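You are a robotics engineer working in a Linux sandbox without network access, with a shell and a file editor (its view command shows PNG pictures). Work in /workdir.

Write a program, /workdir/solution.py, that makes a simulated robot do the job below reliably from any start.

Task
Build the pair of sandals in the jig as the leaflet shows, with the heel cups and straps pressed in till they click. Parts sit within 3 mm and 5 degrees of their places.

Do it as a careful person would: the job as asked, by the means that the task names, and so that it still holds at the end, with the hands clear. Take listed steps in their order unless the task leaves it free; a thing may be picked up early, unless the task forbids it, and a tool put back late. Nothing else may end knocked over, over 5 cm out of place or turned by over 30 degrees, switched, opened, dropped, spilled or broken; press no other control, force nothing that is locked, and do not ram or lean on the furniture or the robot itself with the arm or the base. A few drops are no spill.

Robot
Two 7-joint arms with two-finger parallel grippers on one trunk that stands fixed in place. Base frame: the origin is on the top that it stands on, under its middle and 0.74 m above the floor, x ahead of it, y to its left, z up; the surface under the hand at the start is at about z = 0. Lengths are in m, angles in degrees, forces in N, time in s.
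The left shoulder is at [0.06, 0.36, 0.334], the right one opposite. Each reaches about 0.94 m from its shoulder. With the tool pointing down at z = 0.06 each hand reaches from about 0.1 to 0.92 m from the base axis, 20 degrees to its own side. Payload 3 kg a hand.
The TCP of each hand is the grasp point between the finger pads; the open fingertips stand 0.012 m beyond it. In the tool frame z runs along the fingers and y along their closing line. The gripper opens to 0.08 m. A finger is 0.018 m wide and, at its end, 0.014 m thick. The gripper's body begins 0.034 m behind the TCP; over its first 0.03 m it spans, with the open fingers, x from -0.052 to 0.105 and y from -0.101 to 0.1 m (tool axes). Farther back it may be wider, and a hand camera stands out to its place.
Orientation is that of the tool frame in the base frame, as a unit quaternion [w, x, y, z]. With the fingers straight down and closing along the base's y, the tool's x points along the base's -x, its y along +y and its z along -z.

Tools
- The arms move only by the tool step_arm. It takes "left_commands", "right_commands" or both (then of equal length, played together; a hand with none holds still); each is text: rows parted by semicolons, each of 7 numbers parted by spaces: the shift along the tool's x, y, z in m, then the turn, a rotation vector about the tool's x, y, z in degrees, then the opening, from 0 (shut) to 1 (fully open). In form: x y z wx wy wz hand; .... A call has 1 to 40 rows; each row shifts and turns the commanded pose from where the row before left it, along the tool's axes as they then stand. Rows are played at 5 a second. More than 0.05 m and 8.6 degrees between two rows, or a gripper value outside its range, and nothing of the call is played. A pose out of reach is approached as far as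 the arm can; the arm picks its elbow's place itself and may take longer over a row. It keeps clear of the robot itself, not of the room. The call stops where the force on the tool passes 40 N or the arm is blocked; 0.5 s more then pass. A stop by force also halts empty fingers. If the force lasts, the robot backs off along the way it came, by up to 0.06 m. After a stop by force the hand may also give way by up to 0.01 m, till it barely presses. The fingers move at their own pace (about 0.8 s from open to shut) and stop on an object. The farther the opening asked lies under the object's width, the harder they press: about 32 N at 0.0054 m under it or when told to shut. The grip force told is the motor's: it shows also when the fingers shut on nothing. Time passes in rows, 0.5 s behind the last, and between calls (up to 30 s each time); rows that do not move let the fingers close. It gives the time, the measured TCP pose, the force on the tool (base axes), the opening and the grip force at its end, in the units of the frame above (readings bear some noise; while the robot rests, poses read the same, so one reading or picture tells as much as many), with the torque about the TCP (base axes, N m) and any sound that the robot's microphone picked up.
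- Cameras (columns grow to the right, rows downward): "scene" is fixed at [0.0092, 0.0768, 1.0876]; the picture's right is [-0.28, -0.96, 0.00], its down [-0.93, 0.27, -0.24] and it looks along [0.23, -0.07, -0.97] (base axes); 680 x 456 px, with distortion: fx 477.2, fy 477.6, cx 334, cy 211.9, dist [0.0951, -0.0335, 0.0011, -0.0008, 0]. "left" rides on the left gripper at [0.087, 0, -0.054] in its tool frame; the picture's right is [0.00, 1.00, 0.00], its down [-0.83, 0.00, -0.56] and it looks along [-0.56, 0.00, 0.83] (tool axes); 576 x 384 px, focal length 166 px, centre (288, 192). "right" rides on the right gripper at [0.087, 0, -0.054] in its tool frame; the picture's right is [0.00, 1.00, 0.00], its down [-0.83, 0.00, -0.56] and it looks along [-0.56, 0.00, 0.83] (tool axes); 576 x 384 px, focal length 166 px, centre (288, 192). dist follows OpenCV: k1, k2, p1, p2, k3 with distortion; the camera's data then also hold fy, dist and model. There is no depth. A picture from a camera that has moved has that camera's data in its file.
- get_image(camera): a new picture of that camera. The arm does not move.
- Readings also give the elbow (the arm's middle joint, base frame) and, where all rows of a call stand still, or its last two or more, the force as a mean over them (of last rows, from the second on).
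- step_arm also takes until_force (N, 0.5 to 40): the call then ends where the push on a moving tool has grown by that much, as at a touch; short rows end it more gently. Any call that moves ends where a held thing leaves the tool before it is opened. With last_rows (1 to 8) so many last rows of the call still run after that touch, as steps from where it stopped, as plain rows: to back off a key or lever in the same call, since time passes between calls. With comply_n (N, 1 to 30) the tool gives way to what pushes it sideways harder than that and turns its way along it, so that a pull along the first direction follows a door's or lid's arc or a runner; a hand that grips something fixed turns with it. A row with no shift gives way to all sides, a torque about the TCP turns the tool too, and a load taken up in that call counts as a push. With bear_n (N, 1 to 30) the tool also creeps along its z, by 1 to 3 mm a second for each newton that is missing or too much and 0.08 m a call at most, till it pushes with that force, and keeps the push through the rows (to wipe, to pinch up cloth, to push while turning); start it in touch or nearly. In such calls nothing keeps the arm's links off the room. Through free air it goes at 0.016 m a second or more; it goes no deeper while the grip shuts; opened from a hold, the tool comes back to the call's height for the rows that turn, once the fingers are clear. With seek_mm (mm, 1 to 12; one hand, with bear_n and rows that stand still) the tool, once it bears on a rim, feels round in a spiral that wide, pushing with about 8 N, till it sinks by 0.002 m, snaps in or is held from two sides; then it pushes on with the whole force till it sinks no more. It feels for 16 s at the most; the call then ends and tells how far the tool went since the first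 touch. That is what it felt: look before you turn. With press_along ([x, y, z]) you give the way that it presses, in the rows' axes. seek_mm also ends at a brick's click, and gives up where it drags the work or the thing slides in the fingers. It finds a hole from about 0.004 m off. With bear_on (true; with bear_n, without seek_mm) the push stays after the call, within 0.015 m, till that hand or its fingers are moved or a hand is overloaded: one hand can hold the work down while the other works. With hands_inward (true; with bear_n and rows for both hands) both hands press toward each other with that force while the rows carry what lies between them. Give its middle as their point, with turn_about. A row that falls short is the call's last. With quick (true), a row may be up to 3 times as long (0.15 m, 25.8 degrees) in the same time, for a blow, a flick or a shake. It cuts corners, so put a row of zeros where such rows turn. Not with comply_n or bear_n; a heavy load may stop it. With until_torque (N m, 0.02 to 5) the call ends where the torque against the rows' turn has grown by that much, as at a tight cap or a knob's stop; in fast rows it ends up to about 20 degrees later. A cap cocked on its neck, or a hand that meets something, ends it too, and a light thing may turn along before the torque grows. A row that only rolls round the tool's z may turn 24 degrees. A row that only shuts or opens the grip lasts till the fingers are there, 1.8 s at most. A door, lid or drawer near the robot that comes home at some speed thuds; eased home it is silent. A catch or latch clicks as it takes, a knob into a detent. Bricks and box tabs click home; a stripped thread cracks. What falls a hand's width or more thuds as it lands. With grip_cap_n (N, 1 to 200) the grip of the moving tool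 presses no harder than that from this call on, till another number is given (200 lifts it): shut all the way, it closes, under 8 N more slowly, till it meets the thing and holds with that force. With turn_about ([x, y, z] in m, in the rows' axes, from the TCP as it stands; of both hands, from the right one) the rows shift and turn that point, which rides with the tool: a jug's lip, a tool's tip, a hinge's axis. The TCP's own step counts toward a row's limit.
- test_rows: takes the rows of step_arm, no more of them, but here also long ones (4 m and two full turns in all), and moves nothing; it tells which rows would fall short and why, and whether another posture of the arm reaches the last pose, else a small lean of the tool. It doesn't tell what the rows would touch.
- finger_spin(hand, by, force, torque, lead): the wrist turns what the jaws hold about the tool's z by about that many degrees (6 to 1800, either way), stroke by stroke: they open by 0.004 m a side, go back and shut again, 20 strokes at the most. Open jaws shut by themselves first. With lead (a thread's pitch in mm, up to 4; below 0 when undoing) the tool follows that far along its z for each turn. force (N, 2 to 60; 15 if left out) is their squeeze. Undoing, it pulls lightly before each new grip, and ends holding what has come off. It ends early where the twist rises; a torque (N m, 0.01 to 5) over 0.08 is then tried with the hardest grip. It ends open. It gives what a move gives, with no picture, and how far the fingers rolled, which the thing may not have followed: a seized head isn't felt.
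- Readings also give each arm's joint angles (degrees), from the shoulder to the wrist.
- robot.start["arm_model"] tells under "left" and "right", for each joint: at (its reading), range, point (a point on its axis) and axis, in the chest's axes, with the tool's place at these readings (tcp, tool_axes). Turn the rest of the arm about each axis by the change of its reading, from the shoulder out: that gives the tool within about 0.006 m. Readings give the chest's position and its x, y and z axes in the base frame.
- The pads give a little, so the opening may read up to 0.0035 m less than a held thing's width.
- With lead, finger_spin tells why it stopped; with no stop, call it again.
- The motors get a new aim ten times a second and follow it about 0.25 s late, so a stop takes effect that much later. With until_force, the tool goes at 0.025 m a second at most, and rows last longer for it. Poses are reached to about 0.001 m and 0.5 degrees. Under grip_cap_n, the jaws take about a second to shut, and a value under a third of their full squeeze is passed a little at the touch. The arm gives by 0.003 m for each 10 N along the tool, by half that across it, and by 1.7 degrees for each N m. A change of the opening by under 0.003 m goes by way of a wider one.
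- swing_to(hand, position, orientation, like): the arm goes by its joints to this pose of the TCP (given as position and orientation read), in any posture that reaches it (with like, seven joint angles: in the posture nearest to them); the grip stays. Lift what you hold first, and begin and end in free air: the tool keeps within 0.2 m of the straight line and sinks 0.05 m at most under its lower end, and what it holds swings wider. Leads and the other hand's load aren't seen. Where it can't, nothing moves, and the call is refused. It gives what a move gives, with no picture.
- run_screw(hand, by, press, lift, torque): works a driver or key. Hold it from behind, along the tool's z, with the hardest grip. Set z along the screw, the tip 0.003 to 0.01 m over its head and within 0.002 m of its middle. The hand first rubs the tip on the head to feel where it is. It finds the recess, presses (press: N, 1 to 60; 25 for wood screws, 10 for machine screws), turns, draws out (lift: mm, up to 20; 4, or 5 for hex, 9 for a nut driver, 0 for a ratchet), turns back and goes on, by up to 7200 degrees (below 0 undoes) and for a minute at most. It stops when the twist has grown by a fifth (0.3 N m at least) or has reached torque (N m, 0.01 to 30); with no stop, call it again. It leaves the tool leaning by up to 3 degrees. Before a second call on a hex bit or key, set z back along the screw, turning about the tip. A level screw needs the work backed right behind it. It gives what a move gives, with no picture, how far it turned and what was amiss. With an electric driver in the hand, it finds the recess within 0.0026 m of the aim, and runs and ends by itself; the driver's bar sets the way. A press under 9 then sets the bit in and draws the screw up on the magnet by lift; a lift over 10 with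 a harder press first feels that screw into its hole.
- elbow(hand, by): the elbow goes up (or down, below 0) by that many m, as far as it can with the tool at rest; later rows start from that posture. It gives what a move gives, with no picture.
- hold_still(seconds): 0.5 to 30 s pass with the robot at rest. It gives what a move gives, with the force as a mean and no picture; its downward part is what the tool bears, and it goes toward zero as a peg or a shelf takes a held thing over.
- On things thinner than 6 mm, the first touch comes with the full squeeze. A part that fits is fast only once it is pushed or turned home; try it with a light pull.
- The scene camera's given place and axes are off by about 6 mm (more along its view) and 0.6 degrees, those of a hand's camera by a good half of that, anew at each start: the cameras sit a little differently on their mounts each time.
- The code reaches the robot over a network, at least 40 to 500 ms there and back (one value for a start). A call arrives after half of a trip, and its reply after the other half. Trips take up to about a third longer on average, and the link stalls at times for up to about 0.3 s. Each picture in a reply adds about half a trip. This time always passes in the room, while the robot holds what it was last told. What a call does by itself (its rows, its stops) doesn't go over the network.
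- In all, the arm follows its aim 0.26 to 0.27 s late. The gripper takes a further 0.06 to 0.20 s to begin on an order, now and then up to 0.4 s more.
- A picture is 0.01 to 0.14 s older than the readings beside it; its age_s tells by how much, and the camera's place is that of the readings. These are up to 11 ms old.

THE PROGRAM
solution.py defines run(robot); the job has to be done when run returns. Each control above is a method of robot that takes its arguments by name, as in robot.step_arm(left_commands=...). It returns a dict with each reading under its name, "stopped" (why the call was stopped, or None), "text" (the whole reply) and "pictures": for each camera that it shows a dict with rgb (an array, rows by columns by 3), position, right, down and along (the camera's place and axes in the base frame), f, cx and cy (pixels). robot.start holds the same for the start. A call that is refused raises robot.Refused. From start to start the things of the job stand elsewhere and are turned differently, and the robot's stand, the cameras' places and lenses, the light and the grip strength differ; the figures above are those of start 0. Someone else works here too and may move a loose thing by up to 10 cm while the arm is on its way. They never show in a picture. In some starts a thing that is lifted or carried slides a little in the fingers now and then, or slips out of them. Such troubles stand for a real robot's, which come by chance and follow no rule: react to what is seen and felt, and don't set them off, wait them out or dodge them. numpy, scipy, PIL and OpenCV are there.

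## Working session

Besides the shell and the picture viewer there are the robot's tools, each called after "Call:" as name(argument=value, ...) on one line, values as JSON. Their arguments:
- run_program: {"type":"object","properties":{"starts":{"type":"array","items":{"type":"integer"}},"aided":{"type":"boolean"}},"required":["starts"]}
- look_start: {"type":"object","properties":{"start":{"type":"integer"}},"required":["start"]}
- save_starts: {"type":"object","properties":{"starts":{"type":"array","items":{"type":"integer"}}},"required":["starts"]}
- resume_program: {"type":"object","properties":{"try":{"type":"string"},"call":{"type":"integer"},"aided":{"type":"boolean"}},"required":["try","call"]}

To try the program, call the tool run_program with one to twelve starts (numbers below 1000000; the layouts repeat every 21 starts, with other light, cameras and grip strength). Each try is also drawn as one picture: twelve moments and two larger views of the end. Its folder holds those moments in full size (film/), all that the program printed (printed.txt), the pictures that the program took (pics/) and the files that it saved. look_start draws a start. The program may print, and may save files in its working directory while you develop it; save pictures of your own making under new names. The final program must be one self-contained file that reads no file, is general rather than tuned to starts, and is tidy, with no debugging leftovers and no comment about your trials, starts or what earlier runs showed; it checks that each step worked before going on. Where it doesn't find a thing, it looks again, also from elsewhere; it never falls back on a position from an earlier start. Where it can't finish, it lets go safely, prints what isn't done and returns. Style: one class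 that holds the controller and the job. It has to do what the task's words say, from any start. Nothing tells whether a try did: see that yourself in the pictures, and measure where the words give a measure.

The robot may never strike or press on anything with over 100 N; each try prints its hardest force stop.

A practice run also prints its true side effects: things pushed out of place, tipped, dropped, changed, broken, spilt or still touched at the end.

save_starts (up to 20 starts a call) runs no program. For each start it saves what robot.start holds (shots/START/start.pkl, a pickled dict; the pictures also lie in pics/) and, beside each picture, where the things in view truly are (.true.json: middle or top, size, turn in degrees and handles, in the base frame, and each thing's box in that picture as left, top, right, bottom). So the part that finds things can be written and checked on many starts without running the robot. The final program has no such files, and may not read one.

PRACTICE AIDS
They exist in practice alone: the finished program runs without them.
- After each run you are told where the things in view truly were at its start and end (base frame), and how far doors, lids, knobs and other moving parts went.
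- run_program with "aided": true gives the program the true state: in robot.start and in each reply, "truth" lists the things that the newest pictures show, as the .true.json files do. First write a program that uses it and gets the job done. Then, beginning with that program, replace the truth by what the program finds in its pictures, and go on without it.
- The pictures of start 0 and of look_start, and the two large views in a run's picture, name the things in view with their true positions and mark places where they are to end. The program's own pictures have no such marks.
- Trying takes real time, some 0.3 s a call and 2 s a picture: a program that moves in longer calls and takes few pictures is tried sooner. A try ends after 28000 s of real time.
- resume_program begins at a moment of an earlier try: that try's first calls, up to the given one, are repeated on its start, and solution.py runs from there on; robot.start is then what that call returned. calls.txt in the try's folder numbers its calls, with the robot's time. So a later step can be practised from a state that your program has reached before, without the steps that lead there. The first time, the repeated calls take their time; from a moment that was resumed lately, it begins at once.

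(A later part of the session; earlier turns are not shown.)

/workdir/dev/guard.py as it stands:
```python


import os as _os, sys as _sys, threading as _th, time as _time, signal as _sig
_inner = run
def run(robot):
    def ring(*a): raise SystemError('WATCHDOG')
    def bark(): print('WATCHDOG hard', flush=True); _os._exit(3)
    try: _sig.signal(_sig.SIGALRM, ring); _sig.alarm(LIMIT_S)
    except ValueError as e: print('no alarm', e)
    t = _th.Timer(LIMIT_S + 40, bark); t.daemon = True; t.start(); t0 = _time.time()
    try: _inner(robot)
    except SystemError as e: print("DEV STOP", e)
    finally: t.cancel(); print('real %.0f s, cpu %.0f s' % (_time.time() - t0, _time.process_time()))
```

```bash
cd /workdir; cat > dev/p.sh <<'E'
#!/bin/bash
# p.sh run_dir : compact log
grep -v "align\|^  File\|^    [a-z~^_]\|^   *[~^]" /workdir/runs/$1/printed.txt | grep -v "step_arm stopped=stopped in row .*changed by.*heard=None" | sed 's/the force on the tool changed by as much as */F /; s/ fit / /; s/stopped in row/row/; s/  */ /g; s/\[ /[/g; s/snap\( snap\)*$/S/' | cut -c1-${2:-170}
E
dev/p.sh 025_start8 150 | sed -n '10,200p' | grep -v " footbed 0.[789]"
```

```text
The left heel cup is in place.
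The right heel cup is in place.
==== left instep strap from call 408
 713 c414 f001 left instep strap 0.7671 doubt 0.4433 moved 0.5901 [-201.4 209.8 10. 26.6 86.9 -26. ]
 713 c414 pick plan right 657 271.1 onward inf width 0.003887 tool z [0.0054 0.0061 -1. ]
 729 c419 f002 left instep strap 0.8571 doubt 0.4785 moved 0.5151 [-201.8 209.8 9.8 26.4 86.9 -26.2]
 736 c424 gripped right 0.0039 0.003887 [0.0004 -0.0004 -0.0001 0.0017 -0.0019 -0.0016] [-0.5, 0.1, 0.3]
 740 c427 f003 left instep strap 0.7813 doubt 0.6078 moved 1.2 [-201.8 208.4 73.4 26.4 87.4 -25.9]
 740 c427 offers 217 127.4
 757 c433 f004 left instep strap 0.8088 doubt 0.3587 moved 1.247 [-37. 62.6 144.6 -3.6 81. 66.3]
 757 c433 pick plan left 174 66.92 onward 18.86 width 0.02 tool z [-0.7201 -0.6482 -0.2476]
 768 c438 f005 left instep strap 0.6963 doubt 0.3789 moved 0.5831 [-36.9 62.4 144.7 -3.4 81. 66. ]
 774 c441 gripped left 0.0194 0.02 [-0.0001 -0.0003 0.0001 -0.0007 0.0001 -0.0015] [0.6, 0.1, -0.2]
 777 c444 f006 left instep strap 0.7563 doubt 1.398 moved 0.6931 [-37.2 61.9 145.1 -3.7 81.2 66.2]
 793 c455 f007 left instep strap 0.7739 doubt 0.8476 moved 0.6657 [11.7 55.4 77.1 0.1 0.2 -0.3]
 798 c459 f009 left instep strap 0.7807 doubt 0.9482 moved 0.3155 [12.3 57.3 62. -0.2 -0.2 -0.7]
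 c460 step_arm stopped=row 11 (left hand): F heard=S
 803 c460 lowered row 11 (left hand): 1.151 [-0.1345 0.622 ] [-2.4, -1.6, -1.3] S
 804 c461 pushed None 0.8509 [-4.1, -0.4, 12.9] S
 808 c465 f011 left instep strap 0.739 doubt 0.4517 moved 0.4722 [12.4 56.9 41.3 -0.2 -0.1 -0.6]
The left instep strap is in place.
==== right instep strap from call 465
 825 c473 f012 right instep strap 0.8065 doubt 0.5863 moved 0.7255 [-176.7 -135.9 18.2 1.7 -1.4 50.1]
 825 c473 pick plan left 174 51.43 onward 20.46 width 0.02 tool z [0.0089 0.0364 -0.9993]
 840 c477 f013 right instep strap 0.9181 doubt 0.8324 moved 0.3141 [-176.5 -136.1 18.1 1.6 -1.3 50.1]
 845 c480 gripped left 0.0193 0.02 [0.0003 -0.0002 0.0003 -0.0024 -0.0034 0.0007] [1.1, 0.3, 0.5]
 849 c483 f014 right instep strap 0.8879 doubt 1.243 moved 1.231 [-176.7 -137.5 82. -0.1 -2. 50. ]
 859 c490 f015 right instep strap 0.7802 doubt 0.7624 moved 1.835 [11.2 -55.3 77. 1.7 0.2 -0.9]
 862 c493 f017 right instep strap 0.8136 doubt 0.7379 moved 0.3539 [10.9 -55.7 61.9 0.1 -0.2 -0. ]
 866 c494 lowered row 8 (left hand): 10.71 [0.7283 -0.5323] [-0.1, 0.1, -0.9] S
 870 c497 lowered None 1.919 [0.1707 -1.5155] [1.4, 1.7, 2.4] S
 c498 step_arm stopped=row 6 (left hand): F w heard=S
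 872 c498 pushed row 6 (left hand): 0.8164 [-1.6, 2.7, 2.5] S
 876 c502 f019 right instep strap 0.778 doubt 0.4529 moved 1.348 [11.2 -56.7 41.6 0.3 -0. 0.4]
The right instep strap is in place.
==== right toe strap from call 502
 892 c509 f020 right toe strap 0.8128 doubt 0.6903 moved 1.615 [-124.6 -473.5 18.6 -0.3 -1.5 118. ]
 892 c509 pick plan right 350 136.5 onward 68.24 width 0.02 tool z [-0.429 -0.2206 -0.876 ]
 902 c513 f021 right toe strap 0.7876 doubt 0.6217 moved 0.5883 [-124.6 -473.8 18.1 -0.3 -1.5 118.1]
 909 c517 gripped right 0.0197 0.02 [0.0003 -0.0014 -0.0006 -0.0001 0.0032 -0.001 ] [-0.3, 0.2, 0.7]
 913 c520 f022 right toe strap 0.8739 doubt 1.366 moved 0.7988 [-124.6 -473.9 81.9 0.7 -0.8 117.6]
 936 c528 f023 right toe strap 0.8007 doubt 1.417 moved 0.8929 [51.2 -51.1 77.8 0.1 0.9 179.8]
 936 c528 f024 right footbed 0.6895 doubt 0.4457 moved 1.402 [0.4 -52.9 36.1 0.2 -0.1 -0.2]
 939 c531 f025 right toe strap 0.8085 doubt 1.434 moved 0.857 [52.5 -51.6 62.1 0. -0.6 179.8]
 939 c531 f026 right footbed 0.6492 doubt 0.4675 moved 0.2139 [0.5 -53.1 36.1 0.2 0. -0.2]
 944 c532 lowered None 5.901 [0.1382 0.2796] [0.4, -0.3, -0.4] S
 948 c536 f027 right toe strap 0.7586 doubt 0.4681 moved 0.5554 [52.4 -51.2 41.2 -0. -0.4 179.6]
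 c540 step_arm stopped=row 7 (right hand): F heard=S
 955 c540 touched 0.815
 957 c541 pushed None 0.09189 [-3.1, -2.8, 10.2] S
 957 c541 standing 0.4147
 960 c545 f028 right toe strap 0.7077 doubt 0.4986 moved 0.7723 [52.1 -50.9 41.4 0.3 -0. -0.1]
The right toe strap is in place.
==== left toe strap from call 545
 976 c552 f029 left toe strap 0.8333 doubt 0.4871 moved 0.3579 [-123.2 437. 17.9 0.2 0.2 -87.1]
 976 c552 pick plan left 196 952.2 onward inf width 0.02 tool z [-0.5006 -0.0212 -0.8654]
 984 c556 f030 left toe strap 0.8406 doubt 0.8557 moved 0.5941 [-123.2 437.3 17.8 0.1 0.1 -87.5]
 990 c559 gripped left 0.0196 0.02 [-0.0007 -0.0009 -0.0001 0.0019 -0.0018 -0.0016] [-0.8, -0.5, 0.1]
 994 c562 f031 left toe strap 0.8633 doubt 1.158 moved 0.8003 [-122.9 437.8 81.3 -0.7 -0.5 -87.6]
 994 c562 offers 0 None
Trying again: the toe strap could not be handed over.
 offer:1502 <- complete:1679
 1023 c575 f032 left toe strap 0.1022 doubt 1.199 moved 10.67 [-230.1 145.5 13.4 -2.8 12. -139.1]
 1023 c575 f033 left toe strap 0.7348 doubt 0.3964 moved 61.73 [-238.7 133.6 9.8 108.8 31.1 -109.3]
 1023 c575 pick plan right 382 336.4 onward inf width 0.004877 tool z [-0.004 -0.0047 -1. ]
 1042 c581 f034 left toe strap 0.5814 doubt 0.5474 moved 1.047 [-239.5 134. 9.3 108.8 31.1 -109. ]
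 1050 c586 gripped right 0.005 0.004877 [0.0005 -0.0002 0.0009 -0.0007 0.0015 0.0002] [0.2, 0.4, -0.5]
 1054 c589 f035 left toe strap 0.7713 doubt 0.556 moved 1.701 [-240.9 133.3 73.9 107.9 31.9 -109.2]
 1054 c589 offers 0 None
Trying again: the toe strap could not be handed over.
 offer:1502 <- complete:1679
 1084 c602 f036 left toe strap 0.6995 doubt 0.3818 moved 1.776 [-208.7 96. 9.7 97.1 46.5 -96.8]
 1084 c602 pick plan left 406 339.1 onward inf width 0.004889 tool z [-0. 0.006 -1. ]
 1093 c606 f037 left toe strap 0.6166 doubt 0.5771 moved 0.4908 [-208.9 96.2 9.5 96.8 46.1 -96.9]
 1098 c609 gripped left 0.0056 0.004889 [-0.0007 -0.0004 -0.0009 0.0011 -0.0049 -0. ] [0.2, -0.2, 1.1]
 1103 c612 f038 left toe strap 0.8032 doubt 0.5581 moved 1.785 [-209.3 95.1 71.6 95.9 46.5 -96.7]
 1103 c612 offers 121 212.9
 1115 c618 f039 left toe strap 0.7673 doubt 0.2726 moved 0.5657 [-112. 30.1 193.4 -8.6 96.6 -43.3]
 1115 c618 pick plan right 349 156.9 onward 81.89 width 0.02 tool z [-0.8081 0.5838 -0.0783]
 1124 c623 f040 left toe strap 0.7563 doubt 0.3405 moved 0.1121 [-112. 30. 193.4 -8.6 96.7 -43.2]
 1130 c626 gripped right 0.0198 0.02 [-0.0003 -0.0001 0.0009 -0.0015 0.002 -0.0007] [0.5, 0.4, 1.6]
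 1133 c629 f041 left toe strap 0.6586 doubt 1.353 moved 1.835 [-112.3 30.7 191.8 -8.6 96.5 -43.2]
 1147 c638 f042 left toe strap 0.7098 doubt 0.4478 moved 2.309 [51.6 49.6 76.7 -0.7 -0.4 -0.4]
 1150 c641 f044 left toe strap 0.6945 doubt 0.5332 moved 0.2887 [54.2 50.4 61.9 -0.2 -0. -0.8]
 1153 c642 lowered None 11.22 [0.1583 0.0204] [1.3, -0.4, 0.3] S
 1157 c646 f046 left toe strap 0.728 doubt 0.4761 moved 1.87 [53.2 52. 42. -0.1 -0. -1.1]
 c651 step_arm stopped=row 8 (right hand): F heard=S
 1168 c651 touched 1.083
 1170 c652 pushed None 0.9692 [-2.0, -2.1, 10.3] S
 1170 c652 standing 0.4826
 1173 c656 f047 left toe strap 0.7412 doubt 0.4205 moved 1.586 [53.2 52.2 41.2 -0. -0. -0.9]
The left toe strap is in place.
real 556 s, cpu 103 s
```

```bash
cd /workdir; ls; ls src dev runs | head -120; wc -l src/*.py dev/*.py; cat dev/mk.sh; cat dev/log.py
```

```text
dev
pics
runs
shots
solution.py
src
start0
v
dev:
a1.py
base.py
c1.py
cal1r.npy
crop.py
e1.py
e2.py
e3.py
e4.py
geo.py
guard.py
k1.py
kin.py
layouts.py
log.py
m1.py
m2.py
m2b.py
m3.py
m4.py
m5.py
m6.py
mk.sh
mock.py
mont.py
off.py
outl.npz
p.sh
p1.py
p2.py
p3.py
p4.py
proto.py
shapefit.py
shapes.pkl
sub.py
x1.py
x2.py

runs:
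002_start1
003_start1
004_start1
005_start1
006_start1
007_start8
008_start8
009_start8
010_start8
011_start8
012_start8
013_start19
013_start6
013_start9
014_start0
014_start13
014_start17
014_start4
015_start2
016_start2
016_start3
016_start8
017_start2
017_start3
017_start8
018_start8
019_start8
020_start8
021_start8
022_start8
023_start8
024_start8
025_start8

src:
00_head.py
10_things.py
20_vision.py
30_motion.py
40_job.py
   196 src/00_head.py
   242 src/10_things.py
   411 src/20_vision.py
   324 src/30_motion.py
   570 src/40_job.py
    14 dev/a1.py
    58 dev/base.py
    31 dev/c1.py
    24 dev/crop.py
    13 dev/e1.py
    29 dev/e2.py
    40 dev/e3.py
   107 dev/e4.py
    26 dev/geo.py
    13 dev/guard.py
    21 dev/k1.py
    71 dev/kin.py
    16 dev/layouts.py
    65 dev/log.py
    18 dev/m1.py
    57 dev/m2.py
    57 dev/m2b.py
    16 dev/m3.py
    22 dev/m4.py
    42 dev/m5.py
    48 dev/m6.py
    25 dev/mock.py
    24 dev/mont.py
    51 dev/off.py
    40 dev/p1.py
    26 dev/p2.py
    25 dev/p3.py
    30 dev/p4.py
   110 dev/proto.py
   123 dev/shapefit.py
    14 dev/sub.py
    43 dev/x1.py
    33 dev/x2.py
  3075 total
#!/bin/bash
# mk.sh limit [extra files]
cd /workdir; L=$1; shift
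(cat src/*.py dev/log.py "$@"; echo "LIMIT_S = $L"; cat dev/guard.py) > solution.py; python3 -c "import solution"


import pickle as _pk, time as _tm, traceback as _tb
np.set_printoptions(precision=4, suppress=True, linewidth=200)
_n = [0]; _t0 = _tm.time()
def _draw(v, model, pose, text):
    c = apply(pose, model.middle[None])[0]; half = int(np.clip((.12 if model.kind in SOLES else .06) * v.focal / max(in_camera(v, c)[2], .03), 30, 190))
    u0 = np.clip(np.round(project(v, c)).astype(int) - half, 0, v.size - 2 * half); S = 150 / half
    im = cv2.resize((255 * (np.clip(v.rgb[u0[1]:u0[1] + 2 * half, u0[0]:u0[0] + 2 * half, ::-1], 0, 255) / 255.) ** .7).astype(np.uint8), (300, 300), interpolation=cv2.INTER_CUBIC)
    for q in np.clip((outline(v, model, pose)[2] - u0 + .5) * S - .5, -99, 999): cv2.circle(im, tuple(int(x) for x in np.round(q * 16)), 8, (0, 255, 0), -1, cv2.LINE_AA, 4)
    cv2.putText(im, text, (3, 14), 0, .45, (0, 255, 255), 1)
    return im
def _note(s, *a, part=None, fit=None):
    tag = ''
    if fit is not None:
        _n[0] += 1; tag = 'f%03d' % _n[0]
        vs = s.views if len(s.views) <= 3 else nearest(s.views, fit.pose[:3, 3])
        if vs: cv2.imwrite(tag + '.jpg', np.hstack([_draw(v, part.model, fit.pose, '%s %s %s %.2f' % (tag, v.hand[0], part.kind, fit.score)) for v in vs]))
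        if fit.score < .62 or KEEP:
            with open(tag + '.pkl', 'wb') as f: _pk.dump({'views': [{k: (np.round(x).astype(np.uint8) if k == 'rgb' else x) for k, x in vars(v).items() if k not in ('masks', 'covers', 'fixed')} for v in vs], 'kind': part.kind, 'side': part.side, 'from': part.pose, 'to': fit.pose, 'jig': s.jig, 'parts': [(p.kind, p.side, p.pose, p.known) for p in s.parts]}, f)
        a += (np.round(vector_of(inv(s.jig) @ fit.pose) * [1e3, 1e3, 1e3, 57.3, 57.3, 57.3], 1),)
    print('%5.0f c%d %s' % (s.state['time_s'], _calls[0], tag), *['%.4g' % x if isinstance(x, float) else ' '.join(x.split())[:30] if isinstance(x, str) else x for x in a], flush=True)
SandalMaker.note = _note
_calls = [0]
class _Counted:
    def __init__(s, r): s._r = r; s.start = r.start; s.Refused = r.Refused
    def __getattr__(s, k):
        def call(**a):
            _calls[0] += 1
            try: out = getattr(s._r, k)(**a)
            except s._r.Refused as e: print('      refused c%d' % _calls[0], k, str(e)[:110], np.round(a.get('like', []))); raise
            if out.get('stopped') or out.get('heard'): print('      c%d %s stopped=%s heard=%s' % (_calls[0], k, str(out.get('stopped'))[:75], out.get('heard')))
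            return out
        return call
KEEP = False
TROUBLES = 5
_troubles = [0]
_back_off, _complete, _prepare = SandalMaker.back_off, SandalMaker.complete, SandalMaker.prepare
def _counted_back_off(s):
    _troubles[0] += 1
    print('      ' + ' <- '.join('%s:%d' % (f.name, f.lineno) for f in _tb.extract_tb(__import__('sys').exc_info()[2])[::-1][:5]))
    if _troubles[0] >= TROUBLES: raise SystemError('too many troubles')
    _back_off(s)
def _saved_complete(s, part):
    if not s.is_home(part):
        keep = {k: v for k, v in vars(s).items() if k not in ('robot', 'views', 'state', 'parts', 'jig_model')}
        keep['readings'] = {k: v for k, v in s.state.items() if k.startswith(('left_', 'right_', 'time'))}
        keep['parts'] = [{k: v for k, v in vars(p).items() if k != 'model'} for p in s.parts]
        with open('state_%d.pkl' % _calls[0], 'wb') as f: _pk.dump(keep, f)
        print('==== %s %s from call %d' % (part.side, part.kind, _calls[0]))
    _complete(s, part)
def _resumed(s):
    if s.state['time_s'] < 5: return _prepare(s)
    import glob
    def miss(f):
        r = _pk.load(open(f, 'rb')).get('readings')
        return 1e9 if r is None else sum(np.abs(np.array(r[h + '_joint angles']) - s.joints(h)).max() for h in HANDS) + .1 * abs(r['time_s'] - s.state['time_s'])
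    RESUME = min(glob.glob('/workdir/runs/*/state_*.pkl'), key=miss); print('resuming', RESUME, miss(RESUME))
    keep = _pk.load(open(RESUME, 'rb'))
    for p, k in zip(s.parts, keep.pop('parts')):
        k.pop('failures'); vars(p).update(k)
    keep.pop('readings'); vars(s).update(keep); s.choose_rests(); [setattr(p, 'pressed', True) for p in s.parts if p.known and apart(p.model, p.pose, s.seat(p)) < .003]; _calls[0] = int(RESUME[:-4].split('_')[-1])
SandalMaker.back_off, SandalMaker.complete, SandalMaker.prepare = _counted_back_off, _saved_complete, _resumed
def run(robot):
    SandalMaker(_Counted(robot)).run()
```

```bash
cd /workdir; cat src/00_head.py src/10_things.py
```

```text
"""Builds the pair of child's sandals in the jig, step by step as the leaflet shows."""
import math
from types import SimpleNamespace

import cv2
import numpy as np
from scipy import ndimage, signal
from scipy.spatial import cKDTree
from scipy.spatial.transform import Rotation

inv = np.linalg.inv
norm = np.linalg.norm
HANDS = ('left', 'right')
OTHER = {'left': 'right', 'right': 'left'}
SIDE = {'left': 1, 'right': -1}


# ---------------------------------------------------------------- poses (4 x 4 matrices)

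def shift(x=0.0, y=0.0, z=0.0):
    pose = np.eye(4)
    pose[:3, 3] = x, y, z
    return pose


def turn(axis, degrees):
    pose = np.eye(4)
    pose[:3, :3] = Rotation.from_euler(axis, degrees, degrees=True).as_matrix()
    return pose


def nudge(vector):
    """The pose of a shift and a rotation vector."""
    pose = shift(*vector[:3])
    pose[:3, :3] = Rotation.from_rotvec(vector[3:6]).as_matrix()
    return pose


def vector_of(pose):
    return np.r_[pose[:3, 3], Rotation.from_matrix(pose[:3, :3]).as_rotvec()]


def frames(origin, y, z):
    """Poses from their origins and their y and z axes."""
    origin, y, z = np.broadcast_arrays(origin, y, z)
    poses = np.zeros(origin.shape[:-1] + (4, 4))
    poses[..., :3, :] = np.stack([np.cross(y, z), y, z, origin], -1)
    poses[..., 3, 3] = 1
    return poses


def unit(vectors):
    return vectors / np.maximum(norm(vectors, axis=-1, keepdims=True), 1e-12)


def gap(a, b):
    """Distance and angle (degrees) between two poses."""
    step = vector_of(inv(a) @ b)
    return norm(step[:3]), math.degrees(norm(step[3:]))


def apply(pose, points):
    return points @ np.swapaxes(pose[..., :3, :3], -1, -2) + pose[..., None, :3, 3]


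def box_distance(points, boxes):
    """Signed distance of points from the nearest of some boxes (low corner, high corner)."""
    x, y, z = np.ascontiguousarray(np.moveaxis(points, -1, 0), np.float32)
    nearest = np.full(x.shape, np.inf, np.float32)
    for low, high in np.asarray(boxes, np.float32):
        dx, dy, dz = (np.maximum(low[i] - v, v - high[i]) for i, v in enumerate((x, y, z)))
        outside = np.sqrt(np.maximum(dx, 0) ** 2 + np.maximum(dy, 0) ** 2 + np.maximum(dz, 0) ** 2)
        nearest = np.minimum(nearest, outside + np.minimum(np.maximum(np.maximum(dx, dy), dz), 0))
    return nearest


def box_edges(low, high, spacing):
    """Points along the twelve edges of a box."""
    axes = [np.linspace(a, b, max(2, round((b - a) / spacing) + 1)) for a, b in zip(low, high)]
    grid = np.stack(np.meshgrid(*axes, indexing='ij'), -1).reshape(-1, 3)
    return grid[(np.isclose(grid, low) | np.isclose(grid, high)).sum(1) >= 2]


# ---------------------------------------------------------------- the arms (the left one mirrors the right)

DOWN = np.diag([-1.0, 1.0, -1.0, 1.0])
MIRROR = np.diag([1.0, -1.0, 1.0, 1.0])
SHOULDER = shift(.06, -.36, .334)
FLANGE = shift(z=.207) @ turn('z', 180)
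LINKS = [turn('x', twist) @ shift(a, 0, d) for a, d, twist in
         ((0, 0, 0), (0, 0, -90), (0, .316, 90), (.0825, 0, 90), (-.0825, .384, -90), (0, 0, 90), (.088, 0, 90))]
LIMITS = np.array([[-160, 160], [-96, 96], [-160, 160], [10, 173], [-160, 160], [-20, 175], [-204, 114]], float)
READY = np.array([0, -25, 0, 150, 0, 55, 0], float)
BALLS = [np.array(balls) for balls in (      # x, y, z, radius of the spheres that fill each link
    [(0, 0, -.17, .059), (0, 0, -.125, .058), (0, -.02, -.07, .058), (0, -.035, 0, .058), (0, -.072, 0, .055)],
    [(0, 0, .035, .058), (0, 0, .072, .055), (0, -.07, .025, .058), (0, -.12, 0, .058), (0, -.165, 0, .057)],
    [(0, 0, -.105, .057), (.01, .005, -.06, .055), (.05, .03, -.025, .054), (.0825, .025, 0, .054),
     (.0825, .06, 0, .052)],
    [(0, 0, .025, .054), (0, 0, .06, .052), (-.04, .03, .03, .054), (-.0825, .06, 0, .055), (-.0825, .1, 0, .056)],
    [(0, 0, -.225, .056), (0, .04, -.18, .046), (0, .075, -.14, .034), (0, .085, -.1, .032), (0, .09, -.055, .036),
     (0, .078, 0, .05), (0, .035, 0, .05)],
    [(0, 0, .005, .049), (.045, 0, .005, .045), (.088, .035, 0, .046), (.088, -.012, 0, .046)],
    [(0, 0, .068, .046), (0, .045, .08, .028), (0, .068, .083, .022)])]
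RADII = np.concatenate([balls[:, 3] for balls in BALLS])
LINK_OF = np.concatenate([[i] * len(balls) for i, balls in enumerate(BALLS)])
FEET = np.array([(.06 + x, .36 * side + y, z, r) for side in (1, -1) for x, y, z, r in
                 ((0, 0, .01, .073), (0, 0, .06, .067), (0, 0, .11, .062), (-.01, .06, 0, .035),
                  (-.01, -.06, 0, .035), (-.07, 0, .04, .085))])
MAST = np.array([(0, 0, z, .03) for z in np.arange(.2, 1.0, .04)] + [(0, 0, 1.0, .12)]
                + [(.005, 0, z, .055) for z in (.01, .05, .09, .13)] + [(.04, 0, .13, .035)])
PALM = [((-.032, -.102, -.105), (.032, .102, -.034)), ((-.052, -.014, -.066), (-.03, .014, -.038)),
        ((.072, -.015, -.078), (.107, .015, -.040)), ((.03, -.006, -.095), (.08, .006, -.06)),
        ((-.012, -.1, -.125), (.012, .1, -.105))]
TIP = .013
FINGER = [((-.009, 0, 0), (.009, .016, TIP)), ((-.0095, 0, -.011), (.0095, .021, 0)),
          ((-.0105, .001, -.036), (.0105, .0265, -.011))]
WIDEST = .08
LENS = shift(.087, 0, -.054) @ turn('y', -34.25) @ turn('z', 90)


def link(i, angle):
    pose = np.zeros(np.shape(angle) + (4, 4))
    pose[..., 0, 0] = pose[..., 1, 1] = np.cos(angle)
    pose[..., 1, 0] = np.sin(angle)
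    pose[..., 0, 1] = -np.sin(angle)
    pose[..., 2, 2] = pose[..., 3, 3] = 1
    return LINKS[i] @ pose


def forward(hand, joints):
    """The tool's pose and the middles of the links' spheres at these joint readings."""
    angles = np.radians(np.asarray(joints, float) * [1, 1, 1, -1, 1, -1, 1] + [0, 0, 0, 0, 0, 180, 0])
    pose, middles = SHOULDER if hand == 'right' else MIRROR @ SHOULDER, []
    for i, balls in enumerate(BALLS):
        pose = pose @ link(i, angles[..., i])
        middles.append(apply(pose, balls[:, :3]))
    return pose @ (FLANGE if hand == 'right' else FLANGE @ MIRROR), np.concatenate(middles, -2)


def inverse(hand, tools, last=np.arange(-203, 114, 8)):
    """All postures for some tool poses, for given readings of the last joint: (index of the pose, readings)."""
    tools = np.reshape(tools, (-1, 4, 4))
    if hand == 'left':
        tools = MIRROR @ tools @ MIRROR
    q7 = np.radians(last)
    wrist = ((inv(SHOULDER) @ tools @ inv(FLANGE))[:, None] @ inv(link(6, q7))).reshape(-1, 4, 4)
    index, q7 = np.repeat(np.arange(len(tools)), len(q7)), np.tile(q7, len(tools))
    back = -np.einsum('nji,nj->ni', wrist[:, :3, :3], wrist[:, :3, 3])
    upper, lower = math.hypot(.0825, .316), math.hypot(.0825, .384)
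    upper_at, lower_at = math.atan2(-.316, -.0825), math.atan2(.384, -.0825)
    bend = (upper ** 2 + lower ** 2 - (back ** 2).sum(1)) / (2 * upper * lower)
    q4 = (upper_at - lower_at + np.arccos(np.clip(bend, -1, 1)) + np.pi) % (2 * np.pi) - np.pi
    across, along = upper * np.cos(upper_at - q4) + .0825, upper * np.sin(upper_at - q4) - .384
    lean = along / np.maximum(np.hypot(back[:, 0], back[:, 1]), 1e-9)
    k = np.flatnonzero((np.abs(bend) < 1) & (np.abs(lean) < 1))
    branch, k = np.repeat([1, -1], len(k)), np.tile(k, 2)
    q6 = (np.arctan2(back[k, 0], back[k, 1]) + branch * np.arccos(lean[k]) + 1) % (2 * np.pi) - 1
    sixth = link(5, q6)[:, :3, :3]
    seen = np.einsum('nij,nj->ni', sixth, back[k])
    q5 = (np.arctan2(0, across[k]) - np.arctan2(seen[:, 1], seen[:, 0]) + np.pi) % (2 * np.pi) - np.pi
    third = wrist[k, :3, :3] @ np.swapaxes(link(3, q4[k])[:, :3, :3] @ link(4, q5)[:, :3, :3] @ sixth, 1, 2)
    joints = np.degrees(np.vstack([np.stack([
        np.arctan2(sign * third[:, 1, 2], sign * third[:, 0, 2]), sign * np.arccos(np.clip(third[:, 2, 2], -1, 1)),
        np.arctan2(sign * third[:, 2, 1], -sign * third[:, 2, 0]), -q4[k], q5, np.pi - q6, q7[k]], 1)
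        for sign in (1, -1)]))
    allowed = ((joints > LIMITS[:, 0]) & (joints < LIMITS[:, 1])).all(1)
    return np.tile(index[k], 2)[allowed], joints[allowed]


def hand_boxes(opening):
    finger = np.array(FINGER) + [0, opening / 2, 0]
    return np.concatenate([PALM, finger, np.sort(finger * [1, -1, 1], 1)])


def hand_distance(points, opening):
    """How far points (tool frame; one set for each opening) are from the hand."""
    folded = np.array(points, np.float32)
    folded[..., 1] = np.abs(folded[..., 1]) - np.asarray(opening)[..., None] / 2
    return np.minimum(box_distance(points, PALM), box_distance(folded, FINGER))


PALM_POINTS = np.vstack([box_edges(*box, .026) for box in PALM[:3]])
FINGER_POINTS = np.vstack([box_edges(*box, .007 + .003 * i) for i, box in enumerate(FINGER)])
HAND_POINTS = np.vstack([PALM_POINTS, FINGER_POINTS, FINGER_POINTS * [1, -1, 1]])
HAND_SPREAD = np.repeat([(0, 0, 0), (0, .5, 0), (0, -.5, 0)], [len(PALM_POINTS)] + 2 * [len(FINGER_POINTS)], 0)


def hand_points(opening):
    return HAND_POINTS + HAND_SPREAD * np.asarray(opening)[..., None, None]


def ball_gaps(middles, radii, others, other_radii):
    """The least distance between two sets of spheres, for many postures."""
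    square = ((middles ** 2).sum(-1)[..., :, None] + (others ** 2).sum(-1)[..., None, :]
              - 2 * middles @ np.swapaxes(others, -1, -2))
    return (np.sqrt(np.maximum(square, 0)) - radii[:, None] - other_radii).min((-1, -2))


# ---------------------------------------------------------------- the kit (x to the toes, z up; left sandal)

MM = .001
OUTLINE = MM * np.array([
    (-92.8, -4.8), (-92, -8.5), (-90.5, -13.5), (-87.9, -19.2), (-85.6, -22), (-79.7, -25.9), (-74.7, -27.6),
    (-65.8, -28.1), (-51.8, -27.7), (-44.8, -26.3), (-36.8, -24.1), (-29.8, -22.8), (-15.8, -21), (-8.7, -20.8),
    (-2.6, -22.1), (4.4, -25), (13.4, -29.3), (25.3, -36.4), (29.2, -38.1), (35.1, -39.2), (48.2, -39.7),
    (56.2, -39), (61.2, -37.4), (71.1, -33.1), (77, -29.7), (83.2, -25.7), (88.2, -20.8), (90.3, -17.9),
    (92.5, -13), (92.6, 6), (92.1, 8), (89.7, 12.1), (83.3, 18.5), (75.3, 24.2), (64.4, 30.9), (56.3, 34.9),
    (50.3, 36.7), (42.3, 38.4), (31.3, 39.3), (24.2, 38.4), (14.2, 36.2), (5.2, 33.6), (-1.8, 31), (-10.8, 28.8),
    (-21.8, 27.7), (-30.8, 27.1), (-52.7, 28), (-66.8, 27.6), (-73.8, 26.7), (-79.8, 24.4), (-85.5, 20.8),
    (-88.2, 17.1), (-90.6, 12), (-92.5, 5)])
PEG_HOLES = MM * np.array([(-84.1, -.7, 3.05), (-53.6, -21.2, 3.05), (-53.6, 19.8, 3.05), (11, 29.2, 3.25),
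                           (11, -21.8, 3.25), (51.7, 29.4, 3.25), (51.7, -32.7, 3.25)])
CUSHION_HOLE = MM * np.array([-63, -.7, 14])
PEG = .0183
SOLES = {'outsole': .006, 'midsole': .009, 'footbed': .005}
PEGGED = ('heel cup', 'instep strap', 'toe strap')
STEPS = (*SOLES, 'cushion', *PEGGED)
SEATS = {'outsole': (0, .0527, .021), 'midsole': (0, .0527, .027), 'footbed': (0, .0527, .036),     # in the jig
         'cushion': (-.063, -.0007, 0), 'heel cup': (-.06605, -.0007, .005),                          # on the footbed
         'instep strap': (.011, .0037, .005), 'toe strap': (.0517, -.00165, .005)}
ENTRY = {'outsole': .029, 'midsole': .023, 'footbed': .014, 'cushion': .005} | dict.fromkeys(PEGGED, PEG)
SYMMETRY = {'cushion': 20, 'instep strap': 180, 'toe strap': 180}
TINTS = {'jig': (.4, .4, .4), 'outsole': (-.4, -.4, -.4), 'midsole': (0, .3, .8), 'footbed': (1, .2, -.8),
         'cushion': (.5, .5, -1), 'heel cup': (.75, -2.4, 1.05), 'instep strap': (1, -.8, -.2),
         'toe strap': (-1, .2, .8)}    # the colour weights that fall across each thing's outline


def both_sides(boxes):
    boxes = np.array(boxes, float)
    return np.concatenate([boxes, np.sort(boxes * [1, -1, 1], 1)])


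# The bench, from the table under the jig's middle: the table, the board, the jig's plate, then on both
# sides a rack, the soles' two rails and a cushion's stand. Beyond it lies what the arms keep out of.
BENCH = np.concatenate([
    [((-2, -2, -1), (2, 2, 0)), ((-.155, -.43, -.01), (.155, .43, .009)), ((-.12, -.105, 0), (.12, .105, .021))],
    both_sides([((-.151, .19, 0), (-.074, .42, .029)), ((-.018, .148, 0), (-.01, .408, .017)),
                ((.09, .148, 0), (.098, .408, .017)), ((-.123, .147, 0), (-.107, .163, .017))])])
BEYOND = [((.36, -2, -1), (2, 2, 2)), ((-2, -2, -1), (2, -.63, 2)), ((-2, .585, -1), (2, 2, .05)),
          ((-2, .76, -1), (2, 2, .3))]
PINS = both_sides([((x - .003, .0497 + y, .02), (x + .003, .0557 + y, .05)) for x, y in MM * np.array(
    [(85.3, -27.8), (85.3, 21.7), (30.5, -41.6), (30.5, 42.9), (-89, -23.1), (-89, 22.4)])])
JIG_BALLS = np.array([(*pin.mean(0)[:2], z, .003) for pin in PINS for z in (.03, .039, .047)]
                     + [(*p, 0) for p in box_edges(*BENCH[2], .03) if p[2] > .02])
RACK_POINTS = np.array([p for box in BENCH[3:] for p in box_edges(*box, .03) if p[2] > .02])


def room_distance(points):
    """How far points (bench frame) are from the bench, the leaning leaflet and the room around them."""
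    x, y, z = np.moveaxis(points, -1, 0)
    leaflet = np.maximum(np.maximum(.94 * (.168 + .36 * z - x), z - .27), np.abs(y) - .38)
    nearest = np.minimum(box_distance(points, BEYOND), np.minimum(leaflet, z - .029))
    low = z < .07
    nearest[low] = np.minimum(box_distance(points[low], np.concatenate([BENCH, BEYOND])), leaflet[low])
    return nearest


def ring(x, y, radius, z, corners=12):
    angles = np.linspace(0, 2 * np.pi, corners, endpoint=False)
    return np.c_[x + radius * np.cos(angles), y + radius * np.sin(angles), np.full(corners, z)]


def solid_edges(sections):
    """The edges of a solid swept through cross-sections, as rows of start, end and the two faces' normals."""
    after = np.roll(sections, -1, 1)
    sides = unit(np.cross(after[:-1] + after[1:] - sections[:-1] - sections[1:],
                          sections[1:] + after[1:] - sections[:-1] - after[:-1]))
    sides *= np.sign(((sections[:-1] - sections[:-1].mean(1, keepdims=True)) * sides).sum((1, 2)))[:, None, None]
    caps = [np.broadcast_to(unit((sections[i] - sections[j]).mean(0)), (1,) + sections.shape[1:])
            for i, j in ((0, 1), (-1, -2))]
    faces = np.concatenate([caps[0], sides, caps[1]])
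    return np.concatenate([np.stack([sections[:-1], sections[1:], sides, np.roll(sides, 1, 1)], 2),
                           np.stack([sections, after, faces[:-1], faces[1:]], 2)]).reshape(-1, 4, 3)


def line_edges(loop, hollow=False):
    """The edges of a loop on a top face; they show from every side above it."""
    after = np.roll(loop, -1, 0)
    outward = unit(np.cross(after - loop, (0, 0, 1)))
    outward *= np.sign(((loop - loop.mean(0)) * outward).sum()) * (-1 if hollow else 1)
    return np.stack([loop, after, outward * .01 + (0, 0, 1), outward * .01 - (0, 0, 1)], 1)


def along(edges, spacing):
    """Evenly spaced points on edges, and the edge that each lies on."""
    counts = np.maximum(1, np.round(norm(edges[:, 1] - edges[:, 0], axis=1) / spacing)).astype(int)
    index = np.repeat(np.arange(len(edges)), counts)
    share = np.concatenate([(np.arange(count) + .5) / count for count in counts])[:, None]
    return edges[index, 0] * (1 - share) + edges[index, 1] * share, index


def thinned(points, spacing):
    """The points that are left where none may be nearer to another than this."""
    tree, keep = cKDTree(points), np.ones(len(points), bool)
    for i, point in enumerate(points):
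        if keep[i]:
            keep[tree.query_ball_point(point, spacing)] = False
            keep[i] = True
    return points[keep]


def make_model(kind, edges, skin=(), solids=(), pegs=(), spacing=.0015):
    """A thing's shape: sampled edges to fit to pictures, and points on its skin to keep the hands off."""
    posts = [np.array([ring(x, y, .0023, 0), ring(x, y, .0023, .003 - PEG), ring(x, y, .001, -PEG)]) for x, y in pegs]
    every = np.concatenate([edges] + [solid_edges(post) for post in posts])
    points, index = along(every, spacing)
    body = np.vstack([points[index < len(edges)], np.reshape(skin, (-1, 3))])
    tips = np.reshape([(x, y, -PEG) for x, y in pegs], (-1, 3))
    fine = np.vstack([tips, body, points[index >= len(edges)]])
    return SimpleNamespace(
        kind=kind, points=points, tangents=unit(every[index, 1] - every[index, 0]), faces=every[index, 2:],
        on_peg=index >= len(edges), solids=list(solids), posts=posts, tips=tips, spacing=spacing,
        tints=np.where(index[:, None] < len(edges), TINTS[kind], TINTS['outsole']),
        body=thinned(body, .006), cloud=thinned(fine, .005 if pegs else .009), fine=thinned(fine, .0015),
        middle=(body.min(0) + body.max(0)) / 2)


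def swept_model(kind, solids, pegs):
    skin = [along(np.stack([solid, np.roll(solid, -1, 1)], 2).reshape(-1, 2, 3), .002)[0] for solid in solids]
    return make_model(kind, np.concatenate([solid_edges(solid) for solid in solids]), np.vstack(skin), solids, pegs)


def grasps_round(model, middle, closing, depths, cost, reach=.04):
    """Grasps that close along an axis on a point, coming from all round that axis."""
    first = unit(np.cross(closing, (1, 0, 0) if abs(closing[0]) < .9 else (0, 1, 0)))
    angles = np.radians(np.arange(0, 360, 15))[:, None]
    ways = first * np.cos(angles) + np.cross(closing, first) * np.sin(angles)
    for depth in depths:
        for tool in frames(middle - ways * (.002 + depth), closing, ways):
            yield from grasps_at(model, tool, cost + 1500 * depth, reach)


def grasps_at(model, tool, cost, reach=.04):
    """The grasp at a tool pose, centred on what lies between the pads, with the camera to either side."""
    local = apply(inv(tool), model.fine)
    held = local[(np.abs(local - (0, 0, .002)) < (.009, reach, .01)).all(1), 1]
    if len(held) < 6 or np.ptp(held) > max(.0085, 4 * reach - .04):
        return
    width, centre = np.ptp(held), (held.max() + held.min()) / 2
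    opening, local = min(width + .014, WIDEST - .001), local - (0, centre, 0)
    passing = np.concatenate([local[::2] + (0, 0, back) for back in (0, .012, .03)])
    if hand_distance(local, width).min() > -.0008 and hand_distance(passing, opening).min() > .0025:
        for flip in (0, 180):
            yield tool @ shift(y=centre) @ turn('z', flip), width, opening, cost + 4000 * width * (width < .01)


def with_grasps(model, *sets):
    tools, widths, openings, costs = map(np.array, zip(*(grasp for grasps in sets for grasp in grasps)))
    model.grasps = SimpleNamespace(tools=tools, widths=widths, openings=openings, costs=costs)
    return model


def strap_model(kind, span, height):
    """An arched band on two flanged feet, each with a peg."""
    angles = np.linspace(0, np.pi, 400)
    arch = np.c_[0 * angles, span * np.sign(np.cos(angles)) * np.abs(np.cos(angles)) ** .77,
                 .0023 + (height - .0023) * np.abs(np.sin(angles)) ** .77]
    length = np.r_[0, np.cumsum(norm(np.diff(arch, axis=0), axis=1))]
    arch = np.stack([np.interp(np.linspace(0, length[-1], 25), length, axis) for axis in arch.T], 1)
    outward = unit(np.cross(np.gradient(arch, axis=0), (1, 0, 0)))
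    corners = ((1, 1), (-1, 1), (-1, -1), (1, -1))
    band = np.stack([arch + (.01 * a, 0, 0) + outward * .0015 * b for a, b in corners], 1)
    feet = [np.array([[(.0097 * a, y + .004 * b, z) for a, b in corners] for z in (0, .0023)]) for y in (span, -span)]
    model = swept_model(kind, [band] + feet, [(0, span), (0, -span)])
    model.top = arch[12] + (0, 0, .0015)
    across = [grasps_round(model, arch[i], np.array([1.0, 0, 0]), (0, .004), 2.5 * abs(i - 12))
              for i in range(3, 22, 3)]
    pinches = [grasps_round(model, arch[i], outward[i], (.003, .006), 0, .009)
               for i in (3, 4, 6, 10, 12, 14, 18, 20, 21)]
    return with_grasps(model, *across, *pinches, grasps_at(model, shift(z=TIP + .0045) @ DOWN, 25))


def cup_model():
    """A wall bent to a U, highest at the back, on three pegs."""
    angles = np.radians(np.arange(0, 91, 15))
    half = np.r_[np.c_[2 - 20.15 * np.cos(angles), 20.45 * np.sin(angles), 0 * angles],
                 [(x, 20.5, 0) for x in (5.5, 9, 12.4, 15.9, 19.3)]]
    line = MM * np.r_[half[:0:-1] * (1, -1, 1), half]
    heights = MM * np.array([32.1, 31.4, 30.5, 29.7, 28.9, 26.4, 23.9, 22.6, 21.6, 19.1, 15.5, 11.9])
    rise = np.r_[heights[:0:-1], heights][:, None] * (0, 0, 1)
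    outward = unit(np.cross((0, 0, 1), np.gradient(line, axis=0)))
    wall = np.stack([line + outward * .00215 * a + rise * b for a, b in ((1, 0), (1, 1), (-1, 1), (-1, 0))], 1)
    model = swept_model('heel cup', [wall], [(-.018, 0), (.0124, .0205), (.0124, -.0205)])
    model.top = np.array([-.013, 0, .0321])
    across = [grasps_round(model, MM * np.array(point), np.array([0, 1.0, 0]), (0, .004), 0)
              for point in ((4, 0, 14), (7, 0, 10))]
    pinches = [grasps_round(model, line[i] + rise[i] - (0, 0, .009), outward[i], (0, .003), 10, .009)
               for i in (4, 7, 9, 11, 13, 15, 18)]
    edgeways = [grasps_round(model, line[i] + rise[i] / 2, np.array([0, 0, 1.0]), (0,), 60) for i in (6, 8, 14, 16)]
    return with_grasps(model, *across, *pinches, *edgeways)


def sole_model(kind, side):
    """A flat sole with its holes, gripped across the waist."""
    mirror, thickness = (1, SIDE[side], 1), SOLES[kind]
    bottom = np.c_[OUTLINE, np.zeros(len(OUTLINE))] * mirror
    top = bottom + (0, 0, thickness)
    holes = {'outsole': [], 'midsole': PEG_HOLES, 'footbed': [*PEG_HOLES, CUSHION_HOLE]}[kind]
    rim = solid_edges(np.array([bottom, top]))[len(top):] if kind == 'outsole' else line_edges(top)
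    edges = np.concatenate([rim] + [line_edges(ring(*hole * mirror, thickness, 14 if hole[2] < .01 else 36), True)
                                    for hole in holes])
    skin = [bottom] + [top * (1, share, 1) for share in (-.6, -.2, .2, .6)]
    model = make_model(kind, edges, np.vstack(skin), spacing=.002)
    model.outline, model.inside = top, top * (.45, .5, 1)
    model.boxes = np.array([((a, -half, 0), (b, half, thickness - .0015))
                            for a, b, half in ((-.094, 0, .029), (0, .07, .04), (.07, .094, .031))])
    return with_grasps(model, *(
        grasps_at(model, shift(x, 0, TIP + tips) @ turn('z', yaw * SIDE[side]) @ DOWN, cost + 12000 * (tips + .0015))
        for x, yaw, cost in ((-.018, 3.7, 0), (-.058, 0, 60)) for tips in (-.0015, .0015)))


def cushion_model():
    """A disc with a chamfer below and a low dome."""
    disc = np.array([ring(0, 0, radius, z, 36) for radius, z in MM * np.array(
        [(11.5, 0), (12.8, 1.5), (12.8, 6.8), (6, 7.8)])])
    model = make_model('cushion', solid_edges(disc), (), [disc])
    model.top = np.array([0, 0, .0083])
    return with_grasps(model, *(grasps_at(model, shift(z=TIP + tips) @ turn('z', yaw) @ DOWN, cost)
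                                for yaw in range(0, 180, 20) for tips, cost in ((.004, 0), (.0055, 60))))


def jig_model():
    """The jig's dark plate with its two light footprints."""
    prints = [np.c_[(OUTLINE + (0, .0527)) * (1, side), np.full(len(OUTLINE), .021)] for side in (1, -1)]
    plate = np.array([(.1192 * a, .1042 * b, .021) for a, b in ((1, 1), (-1, 1), (-1, -1), (1, -1))])
    rim = solid_edges(np.array([plate * (1, 1, 0), plate]))[8:]
    model = make_model('jig', np.concatenate([line_edges(loop) for loop in prints] + [rim]), spacing=.003)
    model.tints[(np.abs(model.points[:, :2]) > plate[0, :2] - .001).any(1)] = -1, 0, .3
    model.outline = plate
    return model


def make_models():
    """The model of each thing, under its kind and the sandal's side."""
    shared = [cushion_model(), cup_model(), strap_model('instep strap', .0255, .0397),
              strap_model('toe strap', .0311, .0266)]
    models = {(model.kind, side): model for model in shared for side in HANDS}
    return models | {(kind, side): sole_model(kind, side) for kind in SOLES for side in HANDS}
```

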